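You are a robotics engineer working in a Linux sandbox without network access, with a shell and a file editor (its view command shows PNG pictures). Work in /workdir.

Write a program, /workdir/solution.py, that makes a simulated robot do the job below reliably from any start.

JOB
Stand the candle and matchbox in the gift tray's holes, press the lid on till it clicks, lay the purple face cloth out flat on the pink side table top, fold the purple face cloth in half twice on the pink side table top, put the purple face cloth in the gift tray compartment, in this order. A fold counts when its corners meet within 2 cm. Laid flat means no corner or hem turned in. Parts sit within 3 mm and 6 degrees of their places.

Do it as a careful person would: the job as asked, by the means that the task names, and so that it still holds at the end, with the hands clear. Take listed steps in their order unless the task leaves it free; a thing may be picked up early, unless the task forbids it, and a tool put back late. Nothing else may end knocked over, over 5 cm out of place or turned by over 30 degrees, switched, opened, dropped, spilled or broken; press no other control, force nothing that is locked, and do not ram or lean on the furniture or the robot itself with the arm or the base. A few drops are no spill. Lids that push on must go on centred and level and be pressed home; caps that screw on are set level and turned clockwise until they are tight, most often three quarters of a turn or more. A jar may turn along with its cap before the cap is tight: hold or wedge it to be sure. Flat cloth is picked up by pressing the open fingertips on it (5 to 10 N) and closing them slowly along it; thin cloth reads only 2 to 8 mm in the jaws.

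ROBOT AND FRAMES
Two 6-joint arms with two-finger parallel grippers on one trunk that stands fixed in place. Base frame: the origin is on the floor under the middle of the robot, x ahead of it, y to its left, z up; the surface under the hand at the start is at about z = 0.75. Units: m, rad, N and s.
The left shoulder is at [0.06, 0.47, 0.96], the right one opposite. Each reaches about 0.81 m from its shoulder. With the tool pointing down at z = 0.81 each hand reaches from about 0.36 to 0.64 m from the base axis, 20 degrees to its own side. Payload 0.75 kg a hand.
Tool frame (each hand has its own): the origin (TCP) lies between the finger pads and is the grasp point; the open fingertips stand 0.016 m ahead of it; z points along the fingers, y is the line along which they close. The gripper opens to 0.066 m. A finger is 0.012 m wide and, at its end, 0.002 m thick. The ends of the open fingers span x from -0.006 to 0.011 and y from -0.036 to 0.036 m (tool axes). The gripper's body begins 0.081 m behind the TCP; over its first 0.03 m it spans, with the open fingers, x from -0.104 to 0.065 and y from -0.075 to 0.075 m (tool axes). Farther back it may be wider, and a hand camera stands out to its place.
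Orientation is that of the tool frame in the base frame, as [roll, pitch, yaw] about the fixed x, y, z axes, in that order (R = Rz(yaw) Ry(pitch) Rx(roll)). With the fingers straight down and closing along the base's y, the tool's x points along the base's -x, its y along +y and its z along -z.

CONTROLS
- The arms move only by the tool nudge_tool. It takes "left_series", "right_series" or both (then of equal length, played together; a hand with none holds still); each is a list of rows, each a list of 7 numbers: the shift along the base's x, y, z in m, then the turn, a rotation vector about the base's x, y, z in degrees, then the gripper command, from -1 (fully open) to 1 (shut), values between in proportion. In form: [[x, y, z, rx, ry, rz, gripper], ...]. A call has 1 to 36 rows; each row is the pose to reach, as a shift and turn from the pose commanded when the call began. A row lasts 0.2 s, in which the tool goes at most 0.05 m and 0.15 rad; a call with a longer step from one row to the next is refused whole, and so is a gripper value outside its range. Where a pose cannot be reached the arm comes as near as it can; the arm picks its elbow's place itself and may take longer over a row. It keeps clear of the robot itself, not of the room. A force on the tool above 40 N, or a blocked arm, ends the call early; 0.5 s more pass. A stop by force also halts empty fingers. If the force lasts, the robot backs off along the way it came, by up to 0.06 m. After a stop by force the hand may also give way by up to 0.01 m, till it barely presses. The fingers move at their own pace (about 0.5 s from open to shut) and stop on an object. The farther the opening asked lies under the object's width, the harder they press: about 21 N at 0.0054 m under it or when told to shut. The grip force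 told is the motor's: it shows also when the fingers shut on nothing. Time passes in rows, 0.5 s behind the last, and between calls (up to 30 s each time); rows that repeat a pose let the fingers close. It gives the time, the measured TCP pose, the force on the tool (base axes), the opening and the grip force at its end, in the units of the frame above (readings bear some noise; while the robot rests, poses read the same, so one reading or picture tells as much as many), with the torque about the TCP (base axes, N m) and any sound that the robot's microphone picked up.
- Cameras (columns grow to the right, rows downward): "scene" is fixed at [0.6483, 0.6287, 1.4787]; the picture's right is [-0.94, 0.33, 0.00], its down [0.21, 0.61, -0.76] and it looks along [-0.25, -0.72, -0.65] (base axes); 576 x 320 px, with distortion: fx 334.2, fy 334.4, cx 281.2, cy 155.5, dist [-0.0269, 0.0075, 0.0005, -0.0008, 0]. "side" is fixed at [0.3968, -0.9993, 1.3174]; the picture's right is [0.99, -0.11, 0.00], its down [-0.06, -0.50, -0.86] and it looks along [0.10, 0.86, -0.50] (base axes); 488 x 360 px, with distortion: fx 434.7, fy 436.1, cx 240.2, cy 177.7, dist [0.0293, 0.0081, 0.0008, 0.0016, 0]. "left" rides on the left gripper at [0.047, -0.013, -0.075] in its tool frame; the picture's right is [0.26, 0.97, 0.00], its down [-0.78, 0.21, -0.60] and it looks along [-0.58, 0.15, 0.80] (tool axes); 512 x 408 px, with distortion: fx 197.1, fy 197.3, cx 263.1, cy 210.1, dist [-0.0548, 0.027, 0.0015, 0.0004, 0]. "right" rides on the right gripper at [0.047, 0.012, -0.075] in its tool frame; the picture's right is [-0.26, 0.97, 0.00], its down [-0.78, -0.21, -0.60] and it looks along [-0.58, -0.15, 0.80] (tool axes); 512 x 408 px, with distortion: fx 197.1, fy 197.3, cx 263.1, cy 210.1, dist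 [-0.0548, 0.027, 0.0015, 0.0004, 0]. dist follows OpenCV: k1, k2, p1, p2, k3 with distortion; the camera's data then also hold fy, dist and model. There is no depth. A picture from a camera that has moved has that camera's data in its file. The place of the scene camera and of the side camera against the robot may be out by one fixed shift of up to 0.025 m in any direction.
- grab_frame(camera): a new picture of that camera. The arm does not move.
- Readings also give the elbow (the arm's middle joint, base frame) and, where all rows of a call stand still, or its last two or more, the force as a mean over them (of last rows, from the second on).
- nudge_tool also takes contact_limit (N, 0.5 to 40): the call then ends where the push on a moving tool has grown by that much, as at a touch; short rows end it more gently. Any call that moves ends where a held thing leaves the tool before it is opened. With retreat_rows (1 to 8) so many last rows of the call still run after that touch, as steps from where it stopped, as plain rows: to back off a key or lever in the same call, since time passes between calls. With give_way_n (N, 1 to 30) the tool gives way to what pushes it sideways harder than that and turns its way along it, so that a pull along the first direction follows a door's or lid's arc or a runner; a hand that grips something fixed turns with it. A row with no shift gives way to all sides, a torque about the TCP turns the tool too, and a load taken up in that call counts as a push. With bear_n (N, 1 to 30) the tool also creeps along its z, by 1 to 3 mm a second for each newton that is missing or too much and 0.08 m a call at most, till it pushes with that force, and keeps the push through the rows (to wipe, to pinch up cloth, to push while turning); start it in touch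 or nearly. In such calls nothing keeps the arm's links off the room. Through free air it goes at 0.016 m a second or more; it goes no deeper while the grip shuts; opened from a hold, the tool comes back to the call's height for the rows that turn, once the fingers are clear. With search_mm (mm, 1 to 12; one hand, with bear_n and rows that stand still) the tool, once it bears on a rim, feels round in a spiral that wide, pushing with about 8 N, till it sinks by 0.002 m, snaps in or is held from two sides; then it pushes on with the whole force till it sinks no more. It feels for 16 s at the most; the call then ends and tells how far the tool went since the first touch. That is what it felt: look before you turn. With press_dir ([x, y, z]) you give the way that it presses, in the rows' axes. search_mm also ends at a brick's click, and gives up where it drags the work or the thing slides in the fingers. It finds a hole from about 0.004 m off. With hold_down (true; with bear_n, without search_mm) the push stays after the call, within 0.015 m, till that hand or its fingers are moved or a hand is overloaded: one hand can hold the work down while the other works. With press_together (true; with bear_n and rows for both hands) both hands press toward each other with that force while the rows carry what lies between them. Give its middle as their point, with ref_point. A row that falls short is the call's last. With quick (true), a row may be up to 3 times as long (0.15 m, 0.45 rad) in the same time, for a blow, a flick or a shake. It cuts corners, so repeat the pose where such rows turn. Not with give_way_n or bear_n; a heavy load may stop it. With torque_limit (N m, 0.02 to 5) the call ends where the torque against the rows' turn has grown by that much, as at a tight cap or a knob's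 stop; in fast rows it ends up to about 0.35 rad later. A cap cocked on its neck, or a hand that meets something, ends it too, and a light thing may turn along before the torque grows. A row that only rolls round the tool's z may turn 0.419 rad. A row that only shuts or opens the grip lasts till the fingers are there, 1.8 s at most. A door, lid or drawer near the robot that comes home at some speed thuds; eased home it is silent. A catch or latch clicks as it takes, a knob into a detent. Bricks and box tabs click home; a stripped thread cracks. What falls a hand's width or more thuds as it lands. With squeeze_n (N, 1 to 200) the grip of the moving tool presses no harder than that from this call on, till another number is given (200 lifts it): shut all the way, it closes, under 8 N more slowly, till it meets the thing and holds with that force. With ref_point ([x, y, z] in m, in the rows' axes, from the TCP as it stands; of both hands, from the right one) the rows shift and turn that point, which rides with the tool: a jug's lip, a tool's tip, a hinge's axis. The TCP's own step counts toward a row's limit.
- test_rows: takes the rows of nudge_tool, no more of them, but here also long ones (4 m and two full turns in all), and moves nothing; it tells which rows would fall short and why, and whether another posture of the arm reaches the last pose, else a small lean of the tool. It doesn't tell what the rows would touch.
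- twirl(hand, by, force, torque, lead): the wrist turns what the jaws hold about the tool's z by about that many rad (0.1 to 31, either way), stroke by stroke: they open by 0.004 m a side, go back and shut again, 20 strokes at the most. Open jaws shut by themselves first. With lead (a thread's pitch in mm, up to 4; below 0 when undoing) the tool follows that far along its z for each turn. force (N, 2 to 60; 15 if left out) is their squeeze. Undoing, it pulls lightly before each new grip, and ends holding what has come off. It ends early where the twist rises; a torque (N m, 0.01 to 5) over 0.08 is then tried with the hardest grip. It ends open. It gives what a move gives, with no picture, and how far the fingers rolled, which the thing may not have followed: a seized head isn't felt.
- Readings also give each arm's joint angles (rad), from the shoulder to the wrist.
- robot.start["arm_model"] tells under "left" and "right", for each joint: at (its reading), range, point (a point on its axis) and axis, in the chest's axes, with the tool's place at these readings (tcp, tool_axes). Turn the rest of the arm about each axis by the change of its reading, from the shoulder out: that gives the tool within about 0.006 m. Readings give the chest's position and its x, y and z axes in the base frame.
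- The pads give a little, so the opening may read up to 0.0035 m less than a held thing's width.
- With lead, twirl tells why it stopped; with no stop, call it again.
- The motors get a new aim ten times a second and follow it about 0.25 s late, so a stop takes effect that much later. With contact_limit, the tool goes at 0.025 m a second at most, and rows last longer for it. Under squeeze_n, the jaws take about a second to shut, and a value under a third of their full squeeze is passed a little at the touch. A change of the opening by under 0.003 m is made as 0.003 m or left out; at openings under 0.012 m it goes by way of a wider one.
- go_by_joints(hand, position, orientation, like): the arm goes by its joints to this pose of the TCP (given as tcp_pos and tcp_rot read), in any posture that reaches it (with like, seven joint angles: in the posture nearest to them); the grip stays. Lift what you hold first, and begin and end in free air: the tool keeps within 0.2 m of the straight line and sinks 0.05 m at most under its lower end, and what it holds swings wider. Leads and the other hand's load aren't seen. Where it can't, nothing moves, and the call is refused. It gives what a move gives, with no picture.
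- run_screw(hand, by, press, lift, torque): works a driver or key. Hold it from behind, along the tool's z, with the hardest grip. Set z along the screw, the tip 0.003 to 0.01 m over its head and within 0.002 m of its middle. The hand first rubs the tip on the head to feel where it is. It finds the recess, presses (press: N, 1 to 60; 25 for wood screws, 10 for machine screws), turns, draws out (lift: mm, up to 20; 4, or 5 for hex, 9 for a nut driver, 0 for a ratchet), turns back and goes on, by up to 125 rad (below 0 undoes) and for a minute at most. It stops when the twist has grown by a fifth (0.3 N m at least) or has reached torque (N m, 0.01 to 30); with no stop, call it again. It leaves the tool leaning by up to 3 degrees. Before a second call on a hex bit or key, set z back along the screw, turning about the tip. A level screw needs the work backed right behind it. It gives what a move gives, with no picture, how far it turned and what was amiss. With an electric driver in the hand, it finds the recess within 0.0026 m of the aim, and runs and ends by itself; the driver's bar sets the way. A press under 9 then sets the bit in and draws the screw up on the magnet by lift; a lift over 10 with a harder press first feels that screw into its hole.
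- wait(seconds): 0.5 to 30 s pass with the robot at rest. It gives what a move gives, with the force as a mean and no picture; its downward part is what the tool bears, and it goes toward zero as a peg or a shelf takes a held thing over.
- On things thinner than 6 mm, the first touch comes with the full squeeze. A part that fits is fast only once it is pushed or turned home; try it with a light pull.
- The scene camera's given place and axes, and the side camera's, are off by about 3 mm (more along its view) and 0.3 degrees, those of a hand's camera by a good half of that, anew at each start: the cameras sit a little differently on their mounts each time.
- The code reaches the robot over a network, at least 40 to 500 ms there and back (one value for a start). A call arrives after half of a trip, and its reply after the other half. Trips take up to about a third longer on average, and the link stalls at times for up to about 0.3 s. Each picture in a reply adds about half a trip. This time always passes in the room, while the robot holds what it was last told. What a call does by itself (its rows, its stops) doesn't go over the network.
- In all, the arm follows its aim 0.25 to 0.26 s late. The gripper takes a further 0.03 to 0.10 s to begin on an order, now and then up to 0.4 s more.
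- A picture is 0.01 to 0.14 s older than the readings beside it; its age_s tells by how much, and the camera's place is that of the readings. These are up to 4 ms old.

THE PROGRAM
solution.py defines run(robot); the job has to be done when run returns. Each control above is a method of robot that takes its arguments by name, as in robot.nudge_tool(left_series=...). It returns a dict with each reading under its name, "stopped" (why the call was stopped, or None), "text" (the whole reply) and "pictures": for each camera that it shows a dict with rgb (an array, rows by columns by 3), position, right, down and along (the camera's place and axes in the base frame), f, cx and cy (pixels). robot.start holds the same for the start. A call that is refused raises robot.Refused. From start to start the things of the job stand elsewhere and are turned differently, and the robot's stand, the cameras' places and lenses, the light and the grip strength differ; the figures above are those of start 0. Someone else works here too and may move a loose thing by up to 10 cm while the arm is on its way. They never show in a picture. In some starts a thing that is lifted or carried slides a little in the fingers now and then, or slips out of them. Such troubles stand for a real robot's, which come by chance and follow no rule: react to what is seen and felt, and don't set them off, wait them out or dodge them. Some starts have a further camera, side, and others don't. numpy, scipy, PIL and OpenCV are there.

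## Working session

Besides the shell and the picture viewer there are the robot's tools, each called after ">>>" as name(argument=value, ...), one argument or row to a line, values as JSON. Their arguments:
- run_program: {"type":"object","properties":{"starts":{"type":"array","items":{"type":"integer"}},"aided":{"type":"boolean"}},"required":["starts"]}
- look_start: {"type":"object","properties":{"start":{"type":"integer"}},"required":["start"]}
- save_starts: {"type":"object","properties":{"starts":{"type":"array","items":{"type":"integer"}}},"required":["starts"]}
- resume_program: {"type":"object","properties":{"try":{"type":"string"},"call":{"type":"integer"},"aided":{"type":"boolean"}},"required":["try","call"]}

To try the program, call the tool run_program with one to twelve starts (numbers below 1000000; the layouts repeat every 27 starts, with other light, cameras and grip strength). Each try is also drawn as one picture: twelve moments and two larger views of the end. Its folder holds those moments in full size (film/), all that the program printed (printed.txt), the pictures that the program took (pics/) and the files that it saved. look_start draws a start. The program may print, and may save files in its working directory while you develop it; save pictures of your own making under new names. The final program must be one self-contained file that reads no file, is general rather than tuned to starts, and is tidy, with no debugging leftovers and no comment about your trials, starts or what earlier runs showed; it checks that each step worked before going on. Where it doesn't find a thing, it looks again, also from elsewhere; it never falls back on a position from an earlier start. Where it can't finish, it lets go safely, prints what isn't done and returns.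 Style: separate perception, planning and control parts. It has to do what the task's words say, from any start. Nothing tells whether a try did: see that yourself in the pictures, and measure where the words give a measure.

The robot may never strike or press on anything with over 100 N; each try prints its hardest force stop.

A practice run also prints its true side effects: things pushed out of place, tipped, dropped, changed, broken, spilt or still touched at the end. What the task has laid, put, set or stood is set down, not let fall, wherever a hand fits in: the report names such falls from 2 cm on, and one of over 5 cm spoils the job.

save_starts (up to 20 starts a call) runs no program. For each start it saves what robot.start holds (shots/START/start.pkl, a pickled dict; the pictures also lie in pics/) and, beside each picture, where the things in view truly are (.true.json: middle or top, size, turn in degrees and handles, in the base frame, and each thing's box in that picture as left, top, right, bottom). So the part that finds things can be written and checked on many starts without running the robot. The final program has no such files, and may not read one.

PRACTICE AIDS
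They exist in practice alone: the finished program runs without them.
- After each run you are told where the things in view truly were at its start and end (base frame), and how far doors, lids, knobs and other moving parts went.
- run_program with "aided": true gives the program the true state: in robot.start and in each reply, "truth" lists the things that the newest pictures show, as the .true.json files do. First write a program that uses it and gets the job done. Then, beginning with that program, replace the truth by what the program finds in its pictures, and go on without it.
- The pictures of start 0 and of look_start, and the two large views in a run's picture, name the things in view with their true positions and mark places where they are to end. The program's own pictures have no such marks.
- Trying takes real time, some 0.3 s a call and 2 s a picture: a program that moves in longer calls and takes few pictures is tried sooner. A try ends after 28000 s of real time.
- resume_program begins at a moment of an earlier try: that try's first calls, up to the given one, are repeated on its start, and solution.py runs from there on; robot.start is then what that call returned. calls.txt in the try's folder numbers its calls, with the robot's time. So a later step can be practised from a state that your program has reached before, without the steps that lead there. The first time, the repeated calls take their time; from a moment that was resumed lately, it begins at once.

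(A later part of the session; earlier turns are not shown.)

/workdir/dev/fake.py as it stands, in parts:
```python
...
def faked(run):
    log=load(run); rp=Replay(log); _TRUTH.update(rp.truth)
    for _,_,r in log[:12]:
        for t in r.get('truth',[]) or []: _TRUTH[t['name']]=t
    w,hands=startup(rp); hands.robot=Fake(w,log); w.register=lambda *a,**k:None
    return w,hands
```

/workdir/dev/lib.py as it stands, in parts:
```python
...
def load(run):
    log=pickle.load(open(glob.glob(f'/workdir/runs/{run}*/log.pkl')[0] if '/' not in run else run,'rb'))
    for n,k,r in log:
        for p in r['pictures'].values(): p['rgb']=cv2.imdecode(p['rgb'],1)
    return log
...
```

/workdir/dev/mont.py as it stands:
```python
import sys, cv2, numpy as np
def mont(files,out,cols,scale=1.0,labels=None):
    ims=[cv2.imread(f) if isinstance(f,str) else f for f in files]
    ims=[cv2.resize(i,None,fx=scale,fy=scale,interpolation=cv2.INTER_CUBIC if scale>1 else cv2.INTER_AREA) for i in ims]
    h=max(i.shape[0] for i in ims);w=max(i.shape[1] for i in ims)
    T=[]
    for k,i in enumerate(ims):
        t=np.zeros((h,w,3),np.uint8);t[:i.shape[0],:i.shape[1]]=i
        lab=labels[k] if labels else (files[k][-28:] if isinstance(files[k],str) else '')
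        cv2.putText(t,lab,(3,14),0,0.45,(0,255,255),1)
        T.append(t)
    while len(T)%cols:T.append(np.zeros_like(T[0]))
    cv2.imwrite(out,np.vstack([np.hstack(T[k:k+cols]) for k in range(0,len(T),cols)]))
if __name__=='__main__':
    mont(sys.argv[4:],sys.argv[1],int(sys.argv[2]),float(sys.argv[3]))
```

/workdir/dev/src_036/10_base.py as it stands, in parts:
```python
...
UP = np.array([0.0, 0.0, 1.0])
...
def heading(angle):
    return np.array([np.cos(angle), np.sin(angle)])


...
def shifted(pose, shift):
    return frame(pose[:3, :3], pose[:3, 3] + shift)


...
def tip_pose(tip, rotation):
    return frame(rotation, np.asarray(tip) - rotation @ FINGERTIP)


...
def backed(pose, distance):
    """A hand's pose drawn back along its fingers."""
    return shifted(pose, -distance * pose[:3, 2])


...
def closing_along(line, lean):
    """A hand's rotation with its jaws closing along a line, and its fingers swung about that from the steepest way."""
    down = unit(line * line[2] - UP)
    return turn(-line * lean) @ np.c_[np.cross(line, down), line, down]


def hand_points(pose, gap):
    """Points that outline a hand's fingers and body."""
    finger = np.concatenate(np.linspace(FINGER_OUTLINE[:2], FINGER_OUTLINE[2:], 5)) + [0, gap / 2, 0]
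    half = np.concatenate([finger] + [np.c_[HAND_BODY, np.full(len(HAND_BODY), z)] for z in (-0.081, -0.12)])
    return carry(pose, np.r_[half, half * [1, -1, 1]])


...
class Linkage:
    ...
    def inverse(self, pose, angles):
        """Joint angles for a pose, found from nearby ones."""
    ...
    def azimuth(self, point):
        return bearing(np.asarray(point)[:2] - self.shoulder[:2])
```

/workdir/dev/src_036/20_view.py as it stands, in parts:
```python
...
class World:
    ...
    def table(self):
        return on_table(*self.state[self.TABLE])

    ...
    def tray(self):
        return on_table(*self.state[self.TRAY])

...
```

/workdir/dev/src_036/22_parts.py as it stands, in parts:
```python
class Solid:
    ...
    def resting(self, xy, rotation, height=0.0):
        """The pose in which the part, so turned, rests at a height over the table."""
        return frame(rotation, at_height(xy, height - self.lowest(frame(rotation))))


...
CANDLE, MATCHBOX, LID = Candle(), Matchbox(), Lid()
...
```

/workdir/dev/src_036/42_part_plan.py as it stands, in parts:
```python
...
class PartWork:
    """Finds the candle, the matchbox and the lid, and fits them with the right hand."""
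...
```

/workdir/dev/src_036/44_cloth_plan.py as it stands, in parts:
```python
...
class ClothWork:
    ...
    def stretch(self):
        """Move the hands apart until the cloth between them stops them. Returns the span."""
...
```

```bash
cd /workdir; cat dev/src/24_cloth.py; cat dev/wlib.py; cat dev/t87.py dev/t88.py dev/t91.py
```

```text
def cloth_points(view, world):
    """Points all over the cloth, as far as a view shows it, at the height of a heap."""
    for blob in blobs(shrunk(view.purple & view.table & ~view.hidden, 1), 250):
        points = view.ground(np.argwhere(blob)[:, ::-1], 0.01)
        cells = np.unique(np.round(points[~world.is_cluttered(points), :2] / 0.008), axis=0)
        if len(cells) > 60:
            return at_height(0.008 * cells, 0.025)
    return np.zeros((0, 3))


@dataclass
class Corner:
    """A corner of the cloth's outline, with the straight runs that leave it."""

    point: np.ndarray
    runs: np.ndarray
    doubt: float

    @property
    def inward(self):
        return unit(unit(self.runs).sum(axis=0))


def layer_heights(layers):
    """The heights between which the edges of a stack of cloth lie."""
    return np.unique([CLOTH_THICKNESS, 0.006 * layers - 0.002])


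class Outline:
    """The cloth as seen from above, put together from views."""

    CELL = 0.001

    def __init__(self, views, near, heights=(CLOTH_THICKNESS,), reach=0.33):
        self.origin = np.asarray(near)[:2] - reach
        span = np.arange(0, 2 * reach, self.CELL)
        grid = self.origin + np.stack(np.meshgrid(span, span), axis=-1)
        cover, self.light = np.full((2,) + grid.shape[:2], 2.0)
        for view, height in product(views, heights):
            uv = view.project(at_height(grid, height))
            seen = sample(view.hidden | shrunk(view.dark & ~view.purple & view.table, 2), uv, outside=1) == 0
            cover = np.where(seen, np.minimum(cover, sample(view.purple, uv)), cover)
            self.light = np.where(seen, sample(view.colour[2], uv), self.light)
        found = blobs(grown(shrunk((cover > 0.5) & (cover < 2), 1), 1), 400)
        self.area, self.corners, self.whole = 0.0, [], False
        self.points, self.cut = np.zeros((0, 2)), np.zeros(0, bool)
        if not found:
            return
        contour = max(cv2.findContours(np.uint8(found[0]), cv2.RETR_EXTERNAL, cv2.CHAIN_APPROX_NONE)[0], key=len)
        self.area = cv2.contourArea(contour) * self.CELL ** 2
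        ring = np.r_[contour[:, 0], contour[:1, 0]].astype(float)
        way = np.r_[0, np.cumsum(np.linalg.norm(np.diff(ring, axis=0), axis=1))]
        ring = np.transpose([np.interp(np.arange(0, way[-1]), way, values) for values in ring.T])
        self.cut = sample(grown(cover == 2, 4), ring, outside=1) > 0
        self.whole = self.cut.mean() < 0.02
        self.points = self.origin + self.CELL * gaussian_filter1d(ring, 1.0, axis=0, mode="wrap")
        self.middle = self.origin + self.CELL * np.argwhere(found[0]).mean(axis=0)[::-1]
        self.corners = sorted(self._find_corners(), key=lambda corner: corner.doubt)

    def corner_near(self, point, within):
        near = [corner for corner in self.corners if np.linalg.norm(corner.point - point) < within]
        return min(near, key=lambda corner: np.linalg.norm(corner.point - point), default=None)

    def edge_points(self, spacing=30):
        """Evenly spaced points of the outline, as blunt corners."""
        for index in range(0, len(self.points), spacing):
            along = self.points[(index + 15) % len(self.points)] - self.points[index - 15]
            inward = -left_of(along)
            if not self.cut[index] and np.linalg.norm(along) > 0.025:
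                yield Corner(self.points[index], 0.01 * (inward + np.outer([1, -1], unit(along))), None)

    def edge_shift(self, ends, way):
        """How far along a way the outline's edge now lies from the line between two points."""
        along = (self.points - ends[0]) @ (ends[1] - ends[0]) / np.sum((ends[1] - ends[0]) ** 2)
        across = (self.points - ends[0] - np.outer(along, ends[1] - ends[0])) @ way
        close = (np.abs(along - 0.5) < 0.42) & (np.abs(across) < 0.03) & ~self.cut
        return np.median(across[close]) if close.sum() > 20 else 0.0

    def box(self):
        """Corners of the rectangle that the outline's straight parts lie on, counter-clockwise."""
        corners = cv2.boxPoints(cv2.minAreaRect(np.float32(self.points))).astype(float)
        corners = corners[np.argsort(np.arctan2(*(corners - corners.mean(axis=0)).T[::-1]))]
        for _ in range(2):
            lines = []
            for a, b in zip(corners, np.roll(corners, -1, axis=0)):
                along, across = (self.points - a) @ (b - a) / np.sum((b - a) ** 2), (self.points - a) @ left_of(b - a)
                close = (np.abs(along - 0.5) < 0.42) & (across < 0.03)
                slope, offset = np.polyfit(along[close], across[close], 1) if close.sum() > 20 else (0, 0)
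                lines.append((a + offset * left_of(b - a), b - a + slope * left_of(b - a)))
            corners = np.array([crossing(*lines[k - 1], *lines[k]) for k in range(4)])
        return corners

    def misfit(self, corners):
        """The greatest distance between the outline and a polygon, either way."""
        polygon = np.concatenate([np.linspace(a, b, 100) for a, b in zip(corners, np.roll(corners, -1, axis=0))])
        distances = np.linalg.norm(polygon[:, None] - self.points[::2], axis=2)
        return max(distances.min(axis=0).max(), distances.min(axis=1).max())

    def bluntness(self, corner, first, second):
        """How far apart the outline's outermost points lie near a corner, in directions between two given ones."""
        near = self.points[np.linalg.norm(self.points - corner, axis=1) < 0.04]
        directions = heading(np.radians(np.linspace(22, 68, 9))).T @ unit(np.array([first, second]))
        return pdist(near[np.argmax(near @ directions.T, axis=0)]).max()

    def _find_corners(self):
        ahead, behind = (unit(np.roll(self.points, step, axis=0) - self.points) for step in (-16, 16))
        convex = ahead[:, 0] * behind[:, 1] < ahead[:, 1] * behind[:, 0]
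        sharpness = np.where(convex, np.sum(ahead * behind, axis=1), -1)
        peaks = (sharpness > -0.65) & (sharpness == maximum_filter1d(sharpness, 25, mode="wrap"))
        for index in np.flatnonzero(peaks):
            points, cut = np.roll(self.points, -index, axis=0), np.roll(self.cut, -index)
            if not cut[np.arange(-15, 15)].any():
                yield self._corner(points, cut)

    def _corner(self, points, cut):
        """The corner at the first point of an outline, and how much it differs from a cloth's own."""
        lines, bends = [], []
        for side in (points, points[::-1]):
            middle = side[6:34].mean(axis=0)
            _, spread, axes = np.linalg.svd(side[6:34] - middle)
            lines.append((middle, axes[0] * np.sign(axes[0] @ (middle - points[0]))))
            bends.append(spread[1] / np.sqrt(28))
        (first, along), (second, other) = lines
        point = crossing(first, along, second, other)
        blunt = np.linalg.norm(points - point, axis=1).min()
        point = point if blunt < 0.006 else points[0]
        runs = []
        for side, (middle, direction) in zip((points, points[::-1]), lines):
            offsets = side[6:300] - point
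            astray = np.abs(offsets @ left_of(direction)) > 0.003 + 0.12 * (offsets @ direction)
            runs.append(direction * max(0.01, offsets[np.argmax(np.r_[astray[1:], True])] @ direction))
        inside = point + np.mgrid[0.006:0.04:0.002, 0.006:0.04:0.002].reshape(2, -1).T @ [along, other]
        shading = np.std(sample(self.light, (inside - self.origin) / self.CELL))
        skew = abs(np.arcsin(along @ other))
        doubt = skew / 0.2 + blunt / 0.003 + sum(bends) / 0.001 + shading / 0.08
        return Corner(point, np.array(runs), doubt)


def layer_ends(views, point):
    """Where the layers of a folded cloth end near a point, from its left profile in low views along several bearings."""
    reach, heights = np.arange(0.03, -0.045, -0.0005), np.arange(-0.012, 0.052, 0.0005)
    outwards, profiles = [left_of(point - view.pose[:2, 3]) for view in views], []
    for view, outward in zip(views, outwards):
        uv = view.project(at_height(point + reach[:, None] * outward) + heights[:, None, None] * UP)
        redness, blueness = (sample(channel, uv) for channel in view.colour[:2])
        found = blobs(grown(shrunk((blueness > 0.12) & (blueness > redness - 0.04), 1), 1), 100)
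        if not found:
            return np.zeros((0, 2))
        profiles.append(np.where(found[0].any(axis=1), reach[found[0].argmax(axis=1)], -0.06))
    profile, rows = gaussian_filter1d(np.mean(profiles, axis=0), 1.0), []
    for sign in (1, -1):
        slanted = profile + sign * heights
        peaks = (slanted == maximum_filter1d(slanted, 9)) & (profile > profile.max() - 0.032)
        rows += list(np.flatnonzero(peaks[4:-4]) + 4 - 3 * sign)
    return point + np.linalg.lstsq(outwards, maximum_filter1d(profiles, 5, axis=1)[:, rows], rcond=None)[0].T
def spy(cls, name, after=None, before=None):
    f = getattr(cls, name)
    def g(self, *a, **k):
        if before: before(self, *a)
        r = f(self, *a, **k)
        if after: after(self, r, *a)
        return r
    setattr(cls, name, g)
def mm(v, d=0): return str(np.round(np.asarray(v) * 1e3, d).tolist()).replace('.0,', ',').replace('.0]', ']').replace(' ', '').replace('-0,', '0,').replace('-0]', '0]')
def aided(): return truth('gift tray') is not None
def tr_rel(word):
    t, y = truth(word), truth('gift tray')
    if t is None: return np.zeros(3), dict(tilt=0, yaw=0)
    return carry(invert(on_table(*y['centre'][:2], np.radians(y['yaw'] + 90))), np.array(t['centre'])), t
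def _T(): return np.array(truth('cloth')['own_corners']) if aided() else np.zeros((4, 3))
def spread4():
    T = _T(); return round(float(np.linalg.norm(T[:, None, :2] - T[:, :2], axis=2).max() * 1e3))
def rel(cw):
    T = _T()[cw.idx]; T = np.c_[cw.measure(T[:, :2]) - cw.measure(T[1, :2]), T[:, 2] - 0.75]
    return ' '.join(mm(T[k]) for k in (0, 3, 2))
DATA = []
def keep(tag, views, cw):
    DATA.append((tag, [dict(rgb=cv2.imencode('.png', v.rgb)[1], pose=v.pose, focal=v.focal, centre=v.centre, dist=v.distortion, hidden=np.packbits(v.hidden)) for v in views], np.array(cw.near),
                 dict(truth('cloth') or {}, idx=getattr(cw, 'idx', None), n=cw.hands.robot.n, tray=cw.world.tray, table=cw.world.table, true_tray=truth('gift tray'))))
    _pk.dump(DATA, open('data.pkl', 'wb'))
spy(Outline, '__init__', lambda s, r, views, *a: setattr(s, 'views', list(views)))
spy(Sighting, 'track', lambda s, r, pose, *a: note('TRACK', s.solid.name, 'tray %.2f' % getattr(s.view, 'tray_match', -1), None if r is None else (mm(twist_between(pose, r), 1), 'est-true', mm(carry(invert(s.world.tray), r[:3, 3]) - tr_rel(s.solid.name)[0], 1))))
spy(Sighting, 'in_jaws', lambda s, r, pose, tool: note('JAWS' if np.abs(twist_between(pose, r) * [1, 1, 1, .04, .04, .04]).max() < 0.003 else 'R SLIP', s.solid.name, mm(twist_between(invert(tool) @ pose, invert(tool) @ r)[[0, 2, 4]], 1), 'est-true', mm(carry(invert(s.world.tray), r[:3, 3]) - tr_rel(s.solid.name)[0], 1)))
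spy(PartWork, 'plan_grasp', lambda s, r, solid, pose: note('GRASP' if stands(pose) else 'R G', 'l%.2f y%.0f g%.3f r%.3f' % (lean_of(r[0]), np.degrees(yaw_of(r[0])), r[1], room_over(hand_points(*r), s.obstacles(solid)))))
spy(Sighting, 'seems_reversed', lambda s, r, pose: r and note('R reversed'))
spy(PartWork, 'pick_up', lambda s, r, solid, pose, *a: r or note('R nopick', solid.name, s.hands.robot.n))
spy(PartWork, 'is_home', lambda s, r, solid: r or note('R nothome', solid.name, s.hands.robot.n))
spy(PartWork, 'set_aside', lambda s, r, solid: note('R aside', s.hands.robot.n, 'l%.1f' % lean_of(s.world.tool('right'))))
spy(PartWork, 'inspect', lambda s, r, solid, *a: note('R insp', None if r is None else ('%.0f/%.0f' % (np.degrees(tilt_of(r)), tr_rel(solid.name)[1]['tilt']), mm(carry(invert(s.world.tray), r[:3, 3]) - tr_rel(solid.name)[0]))))
spy(PartWork, 'put_in', lambda s, r, solid: r or note('R notin', s.hands.robot.n))
spy(PartWork, 'is_seated', lambda s, r, solid: note('R', solid.name[:3], '' if r else 'NOT', s.hands.robot.n, mm(tr_rel(solid.name)[0] - np.r_[FITS[solid].place, 0]), round(tr_rel(solid.name)[1]['tilt'])))
spy(PartWork, 'press_lid', lambda s, r: note('R click', s.hands.robot.n))
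spy(World, 'refind_tray', lambda s, r, view, o: note('R refind %.2f' % view.tray_match))
spy(Hands, 'settle', lambda s, r, goals, *a: note('SETTLED', *[mm(twist_between(s.world.tool(h), g), 1) for h, g in goals.items()]))
def _survey(s, o, layers=1):
    keep('survey%d' % layers, o.views, s); c = truth('cloth') or {}
    note('SURVEY', layers, len(o.views), c.get('lies_open'), c.get('top_z'), mm(s.measure(_T()[:, :2]).ravel()), mm(np.linalg.norm(o.box() - np.roll(o.box(), 1, 0), axis=1)) + ' %.1f' % (o.misfit(o.box()) * 1e3) if o.whole else '')
spy(ClothWork, 'survey', _survey)
def _flat(s, corners):
    T0 = _T(); s.idx = [np.argmin(np.linalg.norm(T0[:, :2] - c, axis=1)) for c in corners]
    note('R FLAT', s.hands.robot.n, (truth('cloth') or {}).get('lies_open'), mm(s.measure(corners)[[0, 2]].ravel()))
spy(ClothWork, 'flatten', _flat)
REC = []
def rec(cw, tag, **k):
    w = cw.world
    REC.append(dict(tag=tag, start=START, T=_T()[getattr(cw, 'idx', range(4))], tips=np.array([w.tip(s) for s in SIDES[::-1]]), widths=[w.opening[s] for s in SIDES[::-1]], tray=w.tray, table=w.table, n=cw.hands.robot.n, **k))
    _pk.dump(REC, open('rec.pkl', 'wb'))
def _folded(s, r, layers):
    T = _T()[s.idx]; e = s.measure(T[[0, 3], :2]) - s.measure(T[[1, 2], :2]); rec(s, s.stage, box=r)
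    if s.stage == 'slide' and r is not None: return
    note('R', s.stage, '' if r is not None else 'NO', *([mm(e[0]), mm(e[1])] if layers == 2 else [mm((s.measure(T[[0, 1, 3], :2]) - s.measure(T[2, :2])).ravel()), spread4()]))
spy(ClothWork, 'folded_corners', _folded)
spy(ClothWork, 'flatten', lambda s, r: rec(s, 'flat', box=r), lambda s: setattr(s, 'stage', ''))
for _n in ('first_fold', 'second_fold', 'slide', 'pack'):
    spy(ClothWork, _n, before=lambda s, *a, n=_n: setattr(s, 'stage', n.replace('_fold', '')))
def _closed(s, r, pinches, *a):
    note('R w' if getattr(s, 'stage', '') == 'pack' else 'PINCH', mm([s.world.opening[p.side] for p in pinches], 1))
    if getattr(s, 'stage', ''): rec(s, s.stage + ' closed', spots=[p.spot for p in pinches])
spy(ClothWork, 'close_on', _closed)
spy(ClothWork, 'lift', lambda s, r, pinches: r or note('R nolift' if getattr(s, 'stage', '') else 'NOLIFT'))
def _side(s, views, point, angles):
    if not views: return note('R noviews')
    keep('0 side', views, s); DATA[-1][3]['box'] = s.stack; _pk.dump(DATA, open('data.pkl', 'wb')); e = layer_ends(views, point)
    est = round(1e3 * np.linalg.norm(e[:, None] - e, axis=2).max(), 1) if len(e) else None
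    note('R est', est, 'true', spread4()); rec(s, 'side', est=est)
spy(ClothWork, 'views_from_side', _side)
spy(ClothWork, 'stretch', lambda s, r: note('STRETCH', mm(r)))
spy(ClothWork, 'recover', before=lambda s: note('R lost' if getattr(s, 'stage', '') else 'LOST'))
spy(ClothWork, 'stow', lambda s, r: note('R at', mm(np.array((truth('cloth') or dict(centre=[0, 0]))['centre'][:2]) - s.world.in_tray(COMPARTMENT)[:2]), s.hands.robot.n))
_neat, _meet = ClothWork.looks_neat, ClothWork.corners_meet
def _looks(s, within):
    s.neat = _neat(s, within); a, b, c = s.stack[1:]
    note('R' if not s.neat else 'TOP', 'top', mm([s.outline.misfit(s.stack), np.linalg.norm(b - a), s.outline.bluntness(b, b - a, b - c)])); return True
ClothWork.looks_neat = _looks
ClothWork.corners_meet = lambda s, within: _meet(s, within) and s.neat
exec(open('/workdir/dev/slib.py').read()); import multiprocessing as mp
def job(f):
    D=[d for d in pickle.load(open(f,'rb')) if 'survey' in d[0] or 'side' in d[0]]; out=[]; name=f.split('/')[-2].replace('_start','s')
    for i,(tag,vs,near,c) in enumerate(D):
        if not tag.endswith('side') or i<3 or [d[0] for d in D[i-3:i]]!=['survey2','survey4','survey4']: continue
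        r=dict(id='%s.%d'%(name,i),T=np.array(c['own_corners'])[c['idx']],table=c['table'],box=c['box'])
        for key,d,l in (('strip',D[i-3],2),('stack',D[i-2],4),('slid',D[i-1],4)):
            o=Outline(unpack(d[1]),d[2],layer_heights(l)); b=o.box(); b=np.roll(b,-np.argmin(b.sum(1)),0)
            r[key]=dict(points=o.points,box=b,misfit=o.misfit(b),area=o.area,T=np.array(d[3]['own_corners'])[c['idx']])
        for d in D[i+1:]:
            if d[0]!='survey4': break
            if d[3]['centre'][1]<-0.08:
                o=Outline(unpack(d[1]),d[2],layer_heights(4)+0.005); b=o.box(); b=np.roll(b,-np.argmin(b.sum(1)),0)
                r['packed']=dict(points=o.points,box=b,misfit=o.misfit(b),area=o.area,T=np.array(d[3]['own_corners'])[c['idx']],top=d[1],n=d[3]['n']); break
        rf=f.replace('data.pkl','rec.pkl')
        if 'packed' in r: r['w']=[q['widths'][0] for q in pickle.load(open(rf,'rb')) if q['tag']=='pack closed' and c['n']<q['n']<r['packed']['n']]
        r['views']=vs; r['top']=D[i-1][1]; r['top0']=D[i-2][1]; out.append(r)
    return out
if __name__=='__main__':
    cv2.setNumThreads(1); F=sum([sorted(glob.glob('/workdir/runs/%s*/data.pkl'%p)) for p in sys.argv[2:]],[])
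    R=sum(mp.Pool(2).map(job,F),[]); pickle.dump(R,open('/workdir/dev/'+sys.argv[1],'wb')); print(len(R))
exec(open('/workdir/dev/slib.py').read())
R=pickle.load(open('/workdir/dev/folds.pkl','rb')); R.sort(key=lambda r:sp(r['T']))
for r in R:
    V=unpack(r['views']); e=layer_ends(V,r['box'][2]); T=r['T']; b=r['slid']['box']; s=np.linalg.norm(b-np.roll(b,-1,0),axis=1)*1e3
    over=(r['stack']['box'][2]-r['strip']['box'][2])*1e3; mv=(r['stack']['T'][2]-r['strip']['T'][2])[:2]*1e3
    print('%-10s %2.0f est %2.0f n%d sides %s mis %4.1f over %s moved %s  %s'%(r['id'],sp(T),sp(e),len(e),np.round(s).astype(int),r['slid']['misfit']*1e3,np.round(over).astype(int),np.round(mv).astype(int),np.round((T[[3,0,1],:2]-T[2,:2]).ravel()*1e3).astype(int)))
exec(open('/workdir/dev/slib.py').read())
R=sum([pickle.load(open(f,'rb')) for f in glob.glob('/workdir/dev/folds*.pkl')],[]); R.sort(key=lambda r:sp(r['T']))
def tops(o,lo):
    P,b=o['points'],o['box']; a=unit(b[2]-b[3]); c=unit(b[2]-b[1]); P=P[np.linalg.norm(P-b[2],axis=1)<0.04]
    th=np.radians(np.linspace(lo,90-lo,9)); D=np.outer(np.cos(th),a)+np.outer(np.sin(th),c); return sp(P[np.argmax(P@D.T,0)])
for r in R:
    V=unpack(r['views']); e=layer_ends(V,r['box'][2]); T=r['T']; b=r['slid']['box']; s=np.linalg.norm(b-np.roll(b,-1,0),axis=1)*1e3
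    print('%-10s %2.0f est %2.0f top %2.0f %2.0f %2.0f | %2.0f %2.0f  s1 %3.0f mis %4.1f  %s'%(r['id'],sp(T),sp(e),*[tops(r['slid'],lo) for lo in (10,15,22)],*[tops(r['stack'],lo) for lo in (15,22)],s[1],r['slid']['misfit']*1e3,np.round((T[[3,0,1],:2]-T[2,:2]).ravel()*1e3).astype(int)))
```

```bash
cd /workdir; (python3 dev/t87.py folds2.pkl 036 > /tmp/t87.out 2>&1 &); cat dev/t38.py | head -40; cat dev/lib.py | head -60; cat dev/build.py; grep -v "^SETTLED\|^TRACK" runs/036_start109/printed.txt | head -30; cat runs/036_start109/calls.txt | tail -12 | cut -c1-150
```

```text
exec(open('/workdir/dev/lib.py').read())
src=open('/workdir/dev/fake.py').read().replace("exec(open('/workdir/dev/xlib.py').read()); exec(open('/workdir/dev/ylib.py').read())","exec(open('/workdir/dev/xlib.py').read())")
exec(src); exec(open('/workdir/dev/wlib.py').read()); keep=lambda *a:DATA.append([0,0,0,{}]); START=0; __import__('os').chdir('/tmp')
w,hands=faked('017_start9'); pw=PartWork(hands)
for so in FITS:
    t=truth(so.name); pw.poses[so]=so.resting(t['centre'][:2],turn(UP*np.radians(t['yaw'])))
Sighting.track=lambda s,p,*a:p; Sighting.in_jaws=lambda s,p,*a:p; note=lambda *a:None
View.tray_match=1; P=dict(pw.poses); pw.take_stock(); pw.poses=P; pw.find=lambda so:pw.poses[so]
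for so,wd in ((CANDLE,0.055),(MATCHBOX,0.014),(LID,0.056)):
    hands.robot.width=wd; print(pw.pick_up(so,pw.poses[so]),hands.robot.n); print(pw.put_in(so)); pw.let_go(so); print(pw.is_seated(so),hands.robot.n,hands.robot.short)
hands.robot.width=0.004; cw=ClothWork(hands); next(cw.find()); print(cw.near); o=cw.survey()
c=np.array([cw.place(*p) for p in ((0.025,0.04),(0.3,0.04),(0.3,0.31),(0.025,0.31))]); cw.idx=[0,1,2,3]; print(cw.has_room(c)); cw.first_fold(c); cw.folded_corners(2)
c=np.array([cw.place(*p) for p in ((0.16,0.04),(0.3,0.04),(0.3,0.31),(0.16,0.31))]); cw.second_fold(c)
c=np.array([cw.place(*p) for p in ((0.16,0.17),(0.3,0.17),(0.3,0.31),(0.16,0.31))]); cw.stack=c; cw.looks_neat=lambda w:True; cw.neat=True; cw.folded_corners=lambda n:c-c.mean(0)+cw.near; print(cw.corners_meet(0.012)); cw.slide('left',c,cw.place(0.14,0.118)); c=c-c.mean(0)+cw.place(0.14,0.118); print(hands.robot.n); hands.robot.width=0.009; cw.pack(c); cw.slide('right',c-c.mean(0)+cw.near+0.02,cw.near); print(hands.robot.n); withdraw(hands); print(hands.robot.short)
import sys,glob,json,pickle,time
for _f in sorted(glob.glob('/workdir/dev/src/*.py')): exec(compile(open(_f).read(),_f,'exec'))
np.set_printoptions(precision=2,suppress=True,linewidth=200)
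sys.path.insert(0,'/workdir/dev')
from mont import mont
def load(run):
    log=pickle.load(open(glob.glob(f'/workdir/runs/{run}*/log.pkl')[0] if '/' not in run else run,'rb'))
    for n,k,r in log:
        for p in r['pictures'].values(): p['rgb']=cv2.imdecode(p['rgb'],1)
    return log
class Replay:
    """Feeds a run's logged replies to a program."""
    class Refused(Exception): pass
    class End(Exception): pass
    def __init__(s,log,hook=None):
        s.log=log; s.n=0; s.start=log[0][2]; s.truth={}; s._t(s.start)
    def _t(s,r):
        for t in r.get('truth',[]) or []: s.truth[t['name']]=t
    def __getattr__(s,name):
        def call(**kw):
            s.n+=1
            if s.n>=len(s.log) or s.log[s.n][0]!=name: raise Replay.End(f'{s.n} {name}')
            s._t(s.log[s.n][2]); return s.log[s.n][2]
        return call
def bgr(v,scale=1):
    return cv2.resize(np.ascontiguousarray(v.rgb[...,::-1]),None,fx=scale,fy=scale,interpolation=cv2.INTER_CUBIC)
def draw(im,uv,col,scale=1,closed=True,dots=False):
    P=np.round(((np.asarray(uv)+0.5)*scale-0.5)*16).astype(np.int32)
    if dots:
        for p in P: cv2.circle(im,tuple(map(int,p)),16,col,-1,cv2.LINE_AA,4)
    else: cv2.polylines(im,[P],closed,col,1,cv2.LINE_AA,4)
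def crop(im,c,r):
    c=np.round(c).astype(int); p=cv2.copyMakeBorder(im,r,r,r,r,cv2.BORDER_CONSTANT)
    c=np.clip(c,0,[im.shape[1]-1,im.shape[0]-1])
    return p[c[1]:c[1]+2*r,c[0]:c[0]+2*r].copy()
def plan_image(views,near,reach=0.25,cell=0.001,height=0.004):
    """Rectified picture, x up and y to the left; returns it and a function from plan to pixels."""
    span=np.arange(reach,-reach,-cell); X,Y=np.meshgrid(near[0]+span,near[1]+span,indexing='ij')
    grid=at_height(np.stack([X,Y],-1),height); im=np.zeros(X.shape+(3,),np.uint8)
    for v in views:
        uv=v.project(grid).astype(np.float32); seen=sample(v.hidden,uv,outside=1)==0
        im[seen]=cv2.remap(np.ascontiguousarray(v.rgb[...,::-1]),uv[...,0],uv[...,1],cv2.INTER_CUBIC)[seen]
    return im,lambda p:((np.array(near[:2])+reach-np.asarray(p)[...,:2])/cell)[...,::-1]
def show_outline(views,o,near,true=None,reach=0.22,cell=0.00125):
    im,f=plan_image(views,near,reach,cell)
    if o.area:
        for c in o.corners:
            col=(0,255,0) if c.doubt<3.5 else (0,255,255) if c.doubt<5.5 else (0,0,255)
            draw(im,f(np.array([c.point+unit(c.runs[0])*0.02,c.point,c.point+unit(c.runs[1])*0.02])),col,closed=False)
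            cv2.putText(im,'%.1f'%c.doubt,tuple(np.int32(f(c.point-c.inward*0.018))+[-10,4]),0,0.4,col,1)
    if true is not None:
        for k,p in enumerate(true): cv2.circle(im,tuple(np.int32(np.round(f(p)))),3,(255,255,255),1); cv2.putText(im,str(k),tuple(np.int32(f(p))+[4,-4]),0,0.35,(255,255,255),1)
    return im
def load_data(pattern):
    out=[]
    for f in sorted(glob.glob(f'/workdir/runs/{pattern}/data.pkl')):
        for i,(tag,vs,near,c) in enumerate(pickle.load(open(f,'rb'))):
            out.append((f.split('/')[-2].replace('_start','s')+f' {i} {tag}',vs,near,c))
    return out
def unpack(vs):
"""build.py [experiment files...] [--final]: writes solution.py"""
import sys,glob
args=[a for a in sys.argv[1:] if not a.startswith('--')]
parts=[open(f).read().rstrip('\n')+'\n' for f in sorted(glob.glob('/workdir/dev/src/*.py'))]
text='\n\n'.join(parts)
if '--final' not in sys.argv:
    text+=''.join('\n\n'+open(a).read() for a in args)+open('/workdir/dev/harness.py').read()
compile(text,'solution.py','exec')
open('/workdir/solution.py','w').write(text); print(len(text.split('\n')),'lines')
Stopped: the candle is out of reach. Not done: stand the candle in its hole; stand the matchbox in its slot; put the lid on; press the lid home; lay the cloth out and fold it twice; put the cloth in the compartment.
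calls 25 real 43
14 22.0 s grab_frame
15 25.0 s nudge_tool
16 25.1 s grab_frame
17 26.7 s nudge_tool
18 27.5 s nudge_tool
19 27.7 s grab_frame
20 29.6 s nudge_tool
21 31.5 s nudge_tool
22 31.6 s grab_frame
23 35.4 s nudge_tool
24 35.6 s grab_frame
25 40.3 s nudge_tool
```

```bash
cd /workdir; cat > dev/t96.py <<'E'
exec(open('/workdir/dev/lib.py').read())
src=open('/workdir/dev/fake.py').read().replace("exec(open('/workdir/dev/xlib.py').read()); exec(open('/workdir/dev/ylib.py').read())","exec(open('/workdir/dev/xlib.py').read())")
exec(src); note=lambda *a:None
w,hands=faked('017_start9'); pw=PartWork(hands); L=w.linkage['right']
print(np.round(L.limits,2).tolist(), w.table[:3,3], w.tray[:3,3])
for xy in ((0.589,-0.046),(0.64,-0.088),(0.675,-0.088),(0.70,-0.06),(0.75,-0.1)):
    pose=CANDLE.resting(np.array(xy),np.eye(3)); az=L.azimuth(xy); line=np.r_[heading(az+np.pi/2),0]; print(xy, round(np.linalg.norm(np.array(xy)-L.shoulder[:2]),3))
    for lean in np.arange(0.3,1.5,0.15):
        R=closing_along(line,lean); hand=tip_pose(pose[:3,3]+UP*(0.052-0.023)/2+R[:,2]*0.0115,R)
        q=L.inverse(hand,w.angles['right'])
        print('   %.2f'%lean,[round(L.stretch(p),3) for p in (hand,shifted(hand,UP*0.03),backed(hand,0.04))],np.round(q,2),round(hand_points(hand,0.066)[:,2].min()-0.75,3))
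E
python3 dev/t96.py; cat /tmp/t87.out
```

```text
[[-3.05, 3.05], [-1.82, 1.22], [0.03, 3.11], [-3.05, 3.05], [-1.83, 2.2], [-3.05, 3.05]] [ 0.53 -0.06  0.75] [ 0.41 -0.18  0.75]
(0.589, -0.046) 0.678
   0.30 [np.float64(0.621), np.float64(0.623), np.float64(0.612)] [ 0.68  1.22  0.2   0.    1.31 -0.  ] 0.026
   0.45 [np.float64(0.592), np.float64(0.594), np.float64(0.577)] [ 0.68  1.14  0.62  0.    0.93 -0.  ] 0.026
   0.60 [np.float64(0.565), np.float64(0.566), np.float64(0.544)] [ 0.68  1.01  0.93  0.    0.6  -0.  ] 0.026
   0.75 [np.float64(0.541), np.float64(0.541), np.float64(0.514)] [ 0.68  0.95  1.13  0.    0.32 -0.  ] 0.027
   0.90 [np.float64(0.521), np.float64(0.52), np.float64(0.489)] [ 0.68  0.92  1.26  0.    0.05 -0.  ] 0.028
   1.05 [np.float64(0.507), np.float64(0.504), np.float64(0.47)] [ 0.68  0.93  1.36  0.   -0.19 -0.  ] 0.029
   1.20 [np.float64(0.497), np.float64(0.493), np.float64(0.458)] [ 0.68  0.96  1.41 -0.   -0.43 -0.  ] 0.014
   1.35 [np.float64(0.495), np.float64(0.488), np.float64(0.455)] [ 0.68  1.01  1.43  0.   -0.65 -0.  ] -0.001
(0.64, -0.088) 0.694
   0.30 [np.float64(0.638), np.float64(0.64), np.float64(0.629)] [ 0.58  1.22  0.03  0.    1.39 -0.  ] 0.026
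   0.45 [np.float64(0.609), np.float64(0.61), np.float64(0.593)] [ 0.58  1.22  0.28  0.    1.11 -0.  ] 0.026
   0.60 [np.float64(0.582), np.float64(0.583), np.float64(0.56)] [ 0.58  1.09  0.76  0.    0.69 -0.  ] 0.026
   0.75 [np.float64(0.558), np.float64(0.558), np.float64(0.53)] [ 0.58  1.01  1.    0.    0.38 -0.  ] 0.027
   0.90 [np.float64(0.538), np.float64(0.537), np.float64(0.505)] [ 0.58  0.98  1.15  0.    0.11 -0.  ] 0.028
   1.05 [np.float64(0.523), np.float64(0.52), np.float64(0.486)] [ 0.58  0.98  1.25  0.   -0.14 -0.  ] 0.029
   1.20 [np.float64(0.514), np.float64(0.509), np.float64(0.474)] [ 0.58  1.    1.31 -0.   -0.38 -0.  ] 0.014
   1.35 [np.float64(0.511), np.float64(0.504), np.float64(0.471)] [ 0.58  1.05  1.33 -0.   -0.59 -0.  ] -0.001
(0.675, -0.088) 0.724
   0.30 [np.float64(0.667), np.float64(0.669), np.float64(0.658)] [ 0.56  1.22  0.03  0.    1.38 -0.  ] 0.026
   0.45 [np.float64(0.638), np.float64(0.64), np.float64(0.623)] [ 0.56  1.22  0.03  0.    1.22 -0.  ] 0.026
   0.60 [np.float64(0.611), np.float64(0.612), np.float64(0.59)] [ 0.56  1.22  0.27  0.    0.94 -0.  ] 0.026
   0.75 [np.float64(0.587), np.float64(0.587), np.float64(0.56)] [ 0.56  1.16  0.69  0.    0.54 -0.  ] 0.027
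   0.90 [np.float64(0.567), np.float64(0.566), np.float64(0.535)] [ 0.56  1.09  0.91  0.    0.24 -0.  ] 0.028
   1.05 [np.float64(0.552), np.float64(0.55), np.float64(0.516)] [ 0.56  1.07  1.04  0.01 -0.03 -0.01] 0.029
   1.20 [np.float64(0.543), np.float64(0.538), np.float64(0.504)] [ 0.56  1.09  1.12  0.   -0.27 -0.  ] 0.014
   1.35 [np.float64(0.539), np.float64(0.533), np.float64(0.499)] [ 0.56  1.13  1.14 -0.   -0.48 -0.  ] -0.001
(0.7, -0.06) 0.76
   0.30 [np.float64(0.703), np.float64(0.705), np.float64(0.694)] [ 0.57  1.02  0.54  0.    1.11 -0.  ] 0.026
   0.45 [np.float64(0.674), np.float64(0.676), np.float64(0.659)] [ 0.57  1.22  0.03  0.    1.21 -0.  ] 0.026
   0.60 [np.float64(0.647), np.float64(0.648), np.float64(0.626)] [ 0.57  1.22  0.03  0.    1.05 -0.  ] 0.026
   0.75 [np.float64(0.623), np.float64(0.623), np.float64(0.596)] [ 0.57  1.22  0.03  0.    0.92 -0.  ] 0.027
   0.90 [np.float64(0.603), np.float64(0.602), np.float64(0.571)] [ 0.57  1.22  0.47  0.    0.47 -0.  ] 0.028
   1.05 [np.float64(0.588), np.float64(0.586), np.float64(0.552)] [ 0.57  1.22  0.68  0.    0.16 -0.  ] 0.029
   1.20 [np.float64(0.578), np.float64(0.574), np.float64(0.539)] [ 0.57  1.22  0.8  -0.   -0.1   0.  ] 0.014
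   1.35 [np.float64(0.575), np.float64(0.569), np.float64(0.535)] [ 0.57  1.22  0.85 -0.   -0.32 -0.  ] -0.001
(0.75, -0.1) 0.783
   0.30 [np.float64(0.726), np.float64(0.728), np.float64(0.717)] [ 0.49  1.01  0.53  0.    1.1  -0.  ] 0.026
   0.45 [np.float64(0.697), np.float64(0.698), np.float64(0.681)] [ 0.49  1.02  0.57  0.    0.93 -0.  ] 0.026
   0.60 [np.float64(0.67), np.float64(0.671), np.float64(0.648)] [ 0.49  1.22  0.03  0.    1.04 -0.  ] 0.026
   0.75 [np.float64(0.646), np.float64(0.646), np.float64(0.619)] [ 0.49  1.22  0.11  0.    0.83 -0.  ] 0.027
   0.90 [np.float64(0.626), np.float64(0.625), np.float64(0.594)] [ 0.49  1.22  0.03  0.    0.79 -0.  ] 0.028
   1.05 [np.float64(0.611), np.float64(0.608), np.float64(0.574)] [ 0.49  1.22  0.36  0.    0.33 -0.  ] 0.029
   1.20 [np.float64(0.601), np.float64(0.597), np.float64(0.562)] [ 0.49  1.22  0.58  0.    0.02 -0.  ] 0.014
   1.35 [np.float64(0.597), np.float64(0.592), np.float64(0.557)] [ 0.49  1.22  0.66 -0.   -0.22 -0.  ] -0.001
32
```

```bash
cd /workdir; ls shots | wc -l; python3 - <<'E'
import json,glob,numpy as np
P={}
for d in sorted(glob.glob('/workdir/shots/*'),key=lambda s:int(s.split('/')[-1])):
    T={}
    for f in glob.glob(d+'/pics/*.true.json'):
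        j=json.load(open(f)); j=j if isinstance(j,list) else j.get('things',j)
        for t in j: T[t['name']]=t
    row=[]
    for w in ('candle','matchbox','lid','cloth'):
        t=[v for k,v in T.items() if w in k and not (w=='candle' and 'lid' in k)]
        if t: c=np.array(t[0]['centre'][:2]); row.append('%s %.2f %.2f r%.2f'%(w[:3],*c,np.linalg.norm(c-[0.06,-0.47])))
    print(d.split('/')[-1],' | '.join(row))
E
```

```text
40
0 can 0.58 -0.23 r0.58 | mat 0.33 -0.48 r0.27 | lid 0.43 -0.41 r0.38 | clo 0.61 -0.50 r0.56
1 can 0.59 -0.05 r0.68 | mat 0.45 -0.41 r0.39 | lid 0.37 -0.40 r0.31 | clo 0.60 -0.51 r0.54
2 can 0.58 -0.11 r0.63 | mat 0.42 -0.41 r0.36 | lid 0.59 -0.26 r0.57 | clo 0.51 -0.47 r0.45
3 can 0.61 -0.12 r0.65 | mat 0.45 -0.40 r0.39 | lid 0.62 -0.29 r0.59 | clo 0.62 -0.49 r0.56
4 can 0.65 -0.11 r0.69 | mat 0.37 -0.43 r0.31 | lid 0.60 -0.24 r0.59 | clo 0.55 -0.52 r0.49
5 can 0.61 -0.15 r0.64 | mat 0.46 -0.45 r0.40 | lid 0.60 -0.26 r0.57 | clo 0.59 -0.50 r0.53
6 can 0.63 -0.14 r0.66 | mat 0.39 -0.53 r0.34 | lid 0.61 -0.31 r0.58 | clo 0.60 -0.44 r0.54
7 can 0.57 -0.06 r0.66 | mat 0.45 -0.41 r0.39 | lid 0.59 -0.22 r0.59 | clo 0.60 -0.47 r0.55
8 can 0.40 -0.38 r0.35 | mat 0.30 -0.42 r0.25 | lid 0.56 -0.23 r0.55 | clo 0.54 -0.49 r0.48
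9 can 0.57 -0.16 r0.60 | mat 0.58 -0.25 r0.57 | lid 0.63 -0.32 r0.59 | clo 0.52 -0.51 r0.46
10 can 0.57 -0.06 r0.66 | mat 0.33 -0.41 r0.28 | lid 0.54 -0.30 r0.51 | clo 0.45 -0.50 r0.39
11 can 0.62 -0.12 r0.66 | mat 0.32 -0.47 r0.26 | lid 0.60 -0.25 r0.59 | clo 0.50 -0.50 r0.44
12 can 0.64 -0.09 r0.70 | mat 0.35 -0.43 r0.29 | lid 0.59 -0.29 r0.56 | clo 0.58 -0.51 r0.52
13 can 0.60 -0.16 r0.62 | mat 0.43 -0.46 r0.37 | lid 0.62 -0.26 r0.59 | clo 0.53 -0.46 r0.47
14 can 0.65 -0.11 r0.69 | mat 0.32 -0.38 r0.28 | lid 0.64 -0.20 r0.64 | clo 0.51 -0.46 r0.45
15 can 0.66 -0.15 r0.68 | mat 0.37 -0.40 r0.32 | lid 0.60 -0.28 r0.58 | clo 0.55 -0.46 r0.49
16 can 0.59 -0.07 r0.67 | mat 0.34 -0.37 r0.30 | lid 0.61 -0.28 r0.58 | clo 0.61 -0.49 r0.55
17 can 0.55 -0.25 r0.54 | mat 0.35 -0.40 r0.30 | lid 0.59 -0.12 r0.63 | clo 0.49 -0.49 r0.44
18 can 0.61 -0.09 r0.67 | mat 0.63 -0.30 r0.59 | lid 0.60 -0.21 r0.60 | clo 0.52 -0.47 r0.46
19 can 0.59 -0.07 r0.67 | mat 0.34 -0.37 r0.30 | lid 0.43 -0.41 r0.38 | clo 0.56 -0.43 r0.51
20 can 0.54 -0.08 r0.62 | mat 0.39 -0.49 r0.33 | lid 0.53 -0.29 r0.50 | clo 0.48 -0.47 r0.42
21 can 0.67 -0.19 r0.67 | mat 0.42 -0.47 r0.36 | lid 0.57 -0.28 r0.55 | clo 0.62 -0.43 r0.56
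22 can 0.57 -0.14 r0.61 | mat 0.62 -0.24 r0.60 | lid 0.40 -0.37 r0.35 | clo 0.54 -0.47 r0.48
23 can 0.59 -0.08 r0.66 | mat 0.37 -0.41 r0.32 | lid 0.41 -0.49 r0.35 | clo 0.60 -0.50 r0.55
24 can 0.66 -0.26 r0.64 | mat 0.35 -0.38 r0.31 | lid 0.61 -0.16 r0.63 | clo 0.57 -0.48 r0.51
25 can 0.60 -0.19 r0.61 | mat 0.39 -0.40 r0.34 | lid 0.63 -0.29 r0.60 | clo 0.59 -0.48 r0.53
26 can 0.62 -0.09 r0.68 | mat 0.36 -0.40 r0.31 | lid 0.59 -0.23 r0.58 | clo 0.58 -0.46 r0.53
27 can 0.58 -0.23 r0.58 | mat 0.33 -0.48 r0.27 | lid 0.43 -0.41 r0.38 | clo 0.61 -0.50 r0.56
28 can 0.59 -0.05 r0.68 | mat 0.45 -0.41 r0.39 | lid 0.37 -0.40 r0.31 | clo 0.60 -0.51 r0.54
29 can 0.58 -0.11 r0.63 | mat 0.42 -0.41 r0.36 | lid 0.59 -0.26 r0.57 | clo 0.51 -0.47 r0.45
30 can 0.61 -0.12 r0.65 | mat 0.45 -0.40 r0.39 | lid 0.62 -0.29 r0.59 | clo 0.62 -0.49 r0.56
31 can 0.65 -0.11 r0.69 | mat 0.36 -0.43 r0.31 | lid 0.60 -0.24 r0.59 | clo 0.55 -0.52 r0.49
32 can 0.61 -0.15 r0.64 | mat 0.46 -0.45 r0.40 | lid 0.60 -0.26 r0.57 | clo 0.59 -0.50 r0.53
33 can 0.63 -0.14 r0.66 | mat 0.39 -0.53 r0.34 | lid 0.61 -0.31 r0.58 | clo 0.60 -0.44 r0.54
34 can 0.57 -0.06 r0.66 | mat 0.45 -0.41 r0.39 | lid 0.59 -0.22 r0.59 | clo 0.60 -0.47 r0.55
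35 can 0.40 -0.38 r0.35 | mat 0.30 -0.42 r0.25 | lid 0.56 -0.23 r0.55 | clo 0.54 -0.49 r0.48
36 can 0.57 -0.16 r0.60 | mat 0.58 -0.25 r0.57 | lid 0.63 -0.32 r0.59 | clo 0.52 -0.51 r0.46
37 can 0.57 -0.06 r0.66 | mat 0.33 -0.41 r0.28 | lid 0.54 -0.30 r0.51 | clo 0.45 -0.50 r0.39
38 can 0.62 -0.12 r0.66 | mat 0.32 -0.47 r0.26 | lid 0.60 -0.25 r0.59 | clo 0.50 -0.50 r0.44
39 can 0.64 -0.09 r0.70 | mat 0.35 -0.43 r0.29 | lid 0.59 -0.29 r0.56 | clo 0.58 -0.51 r0.52
```

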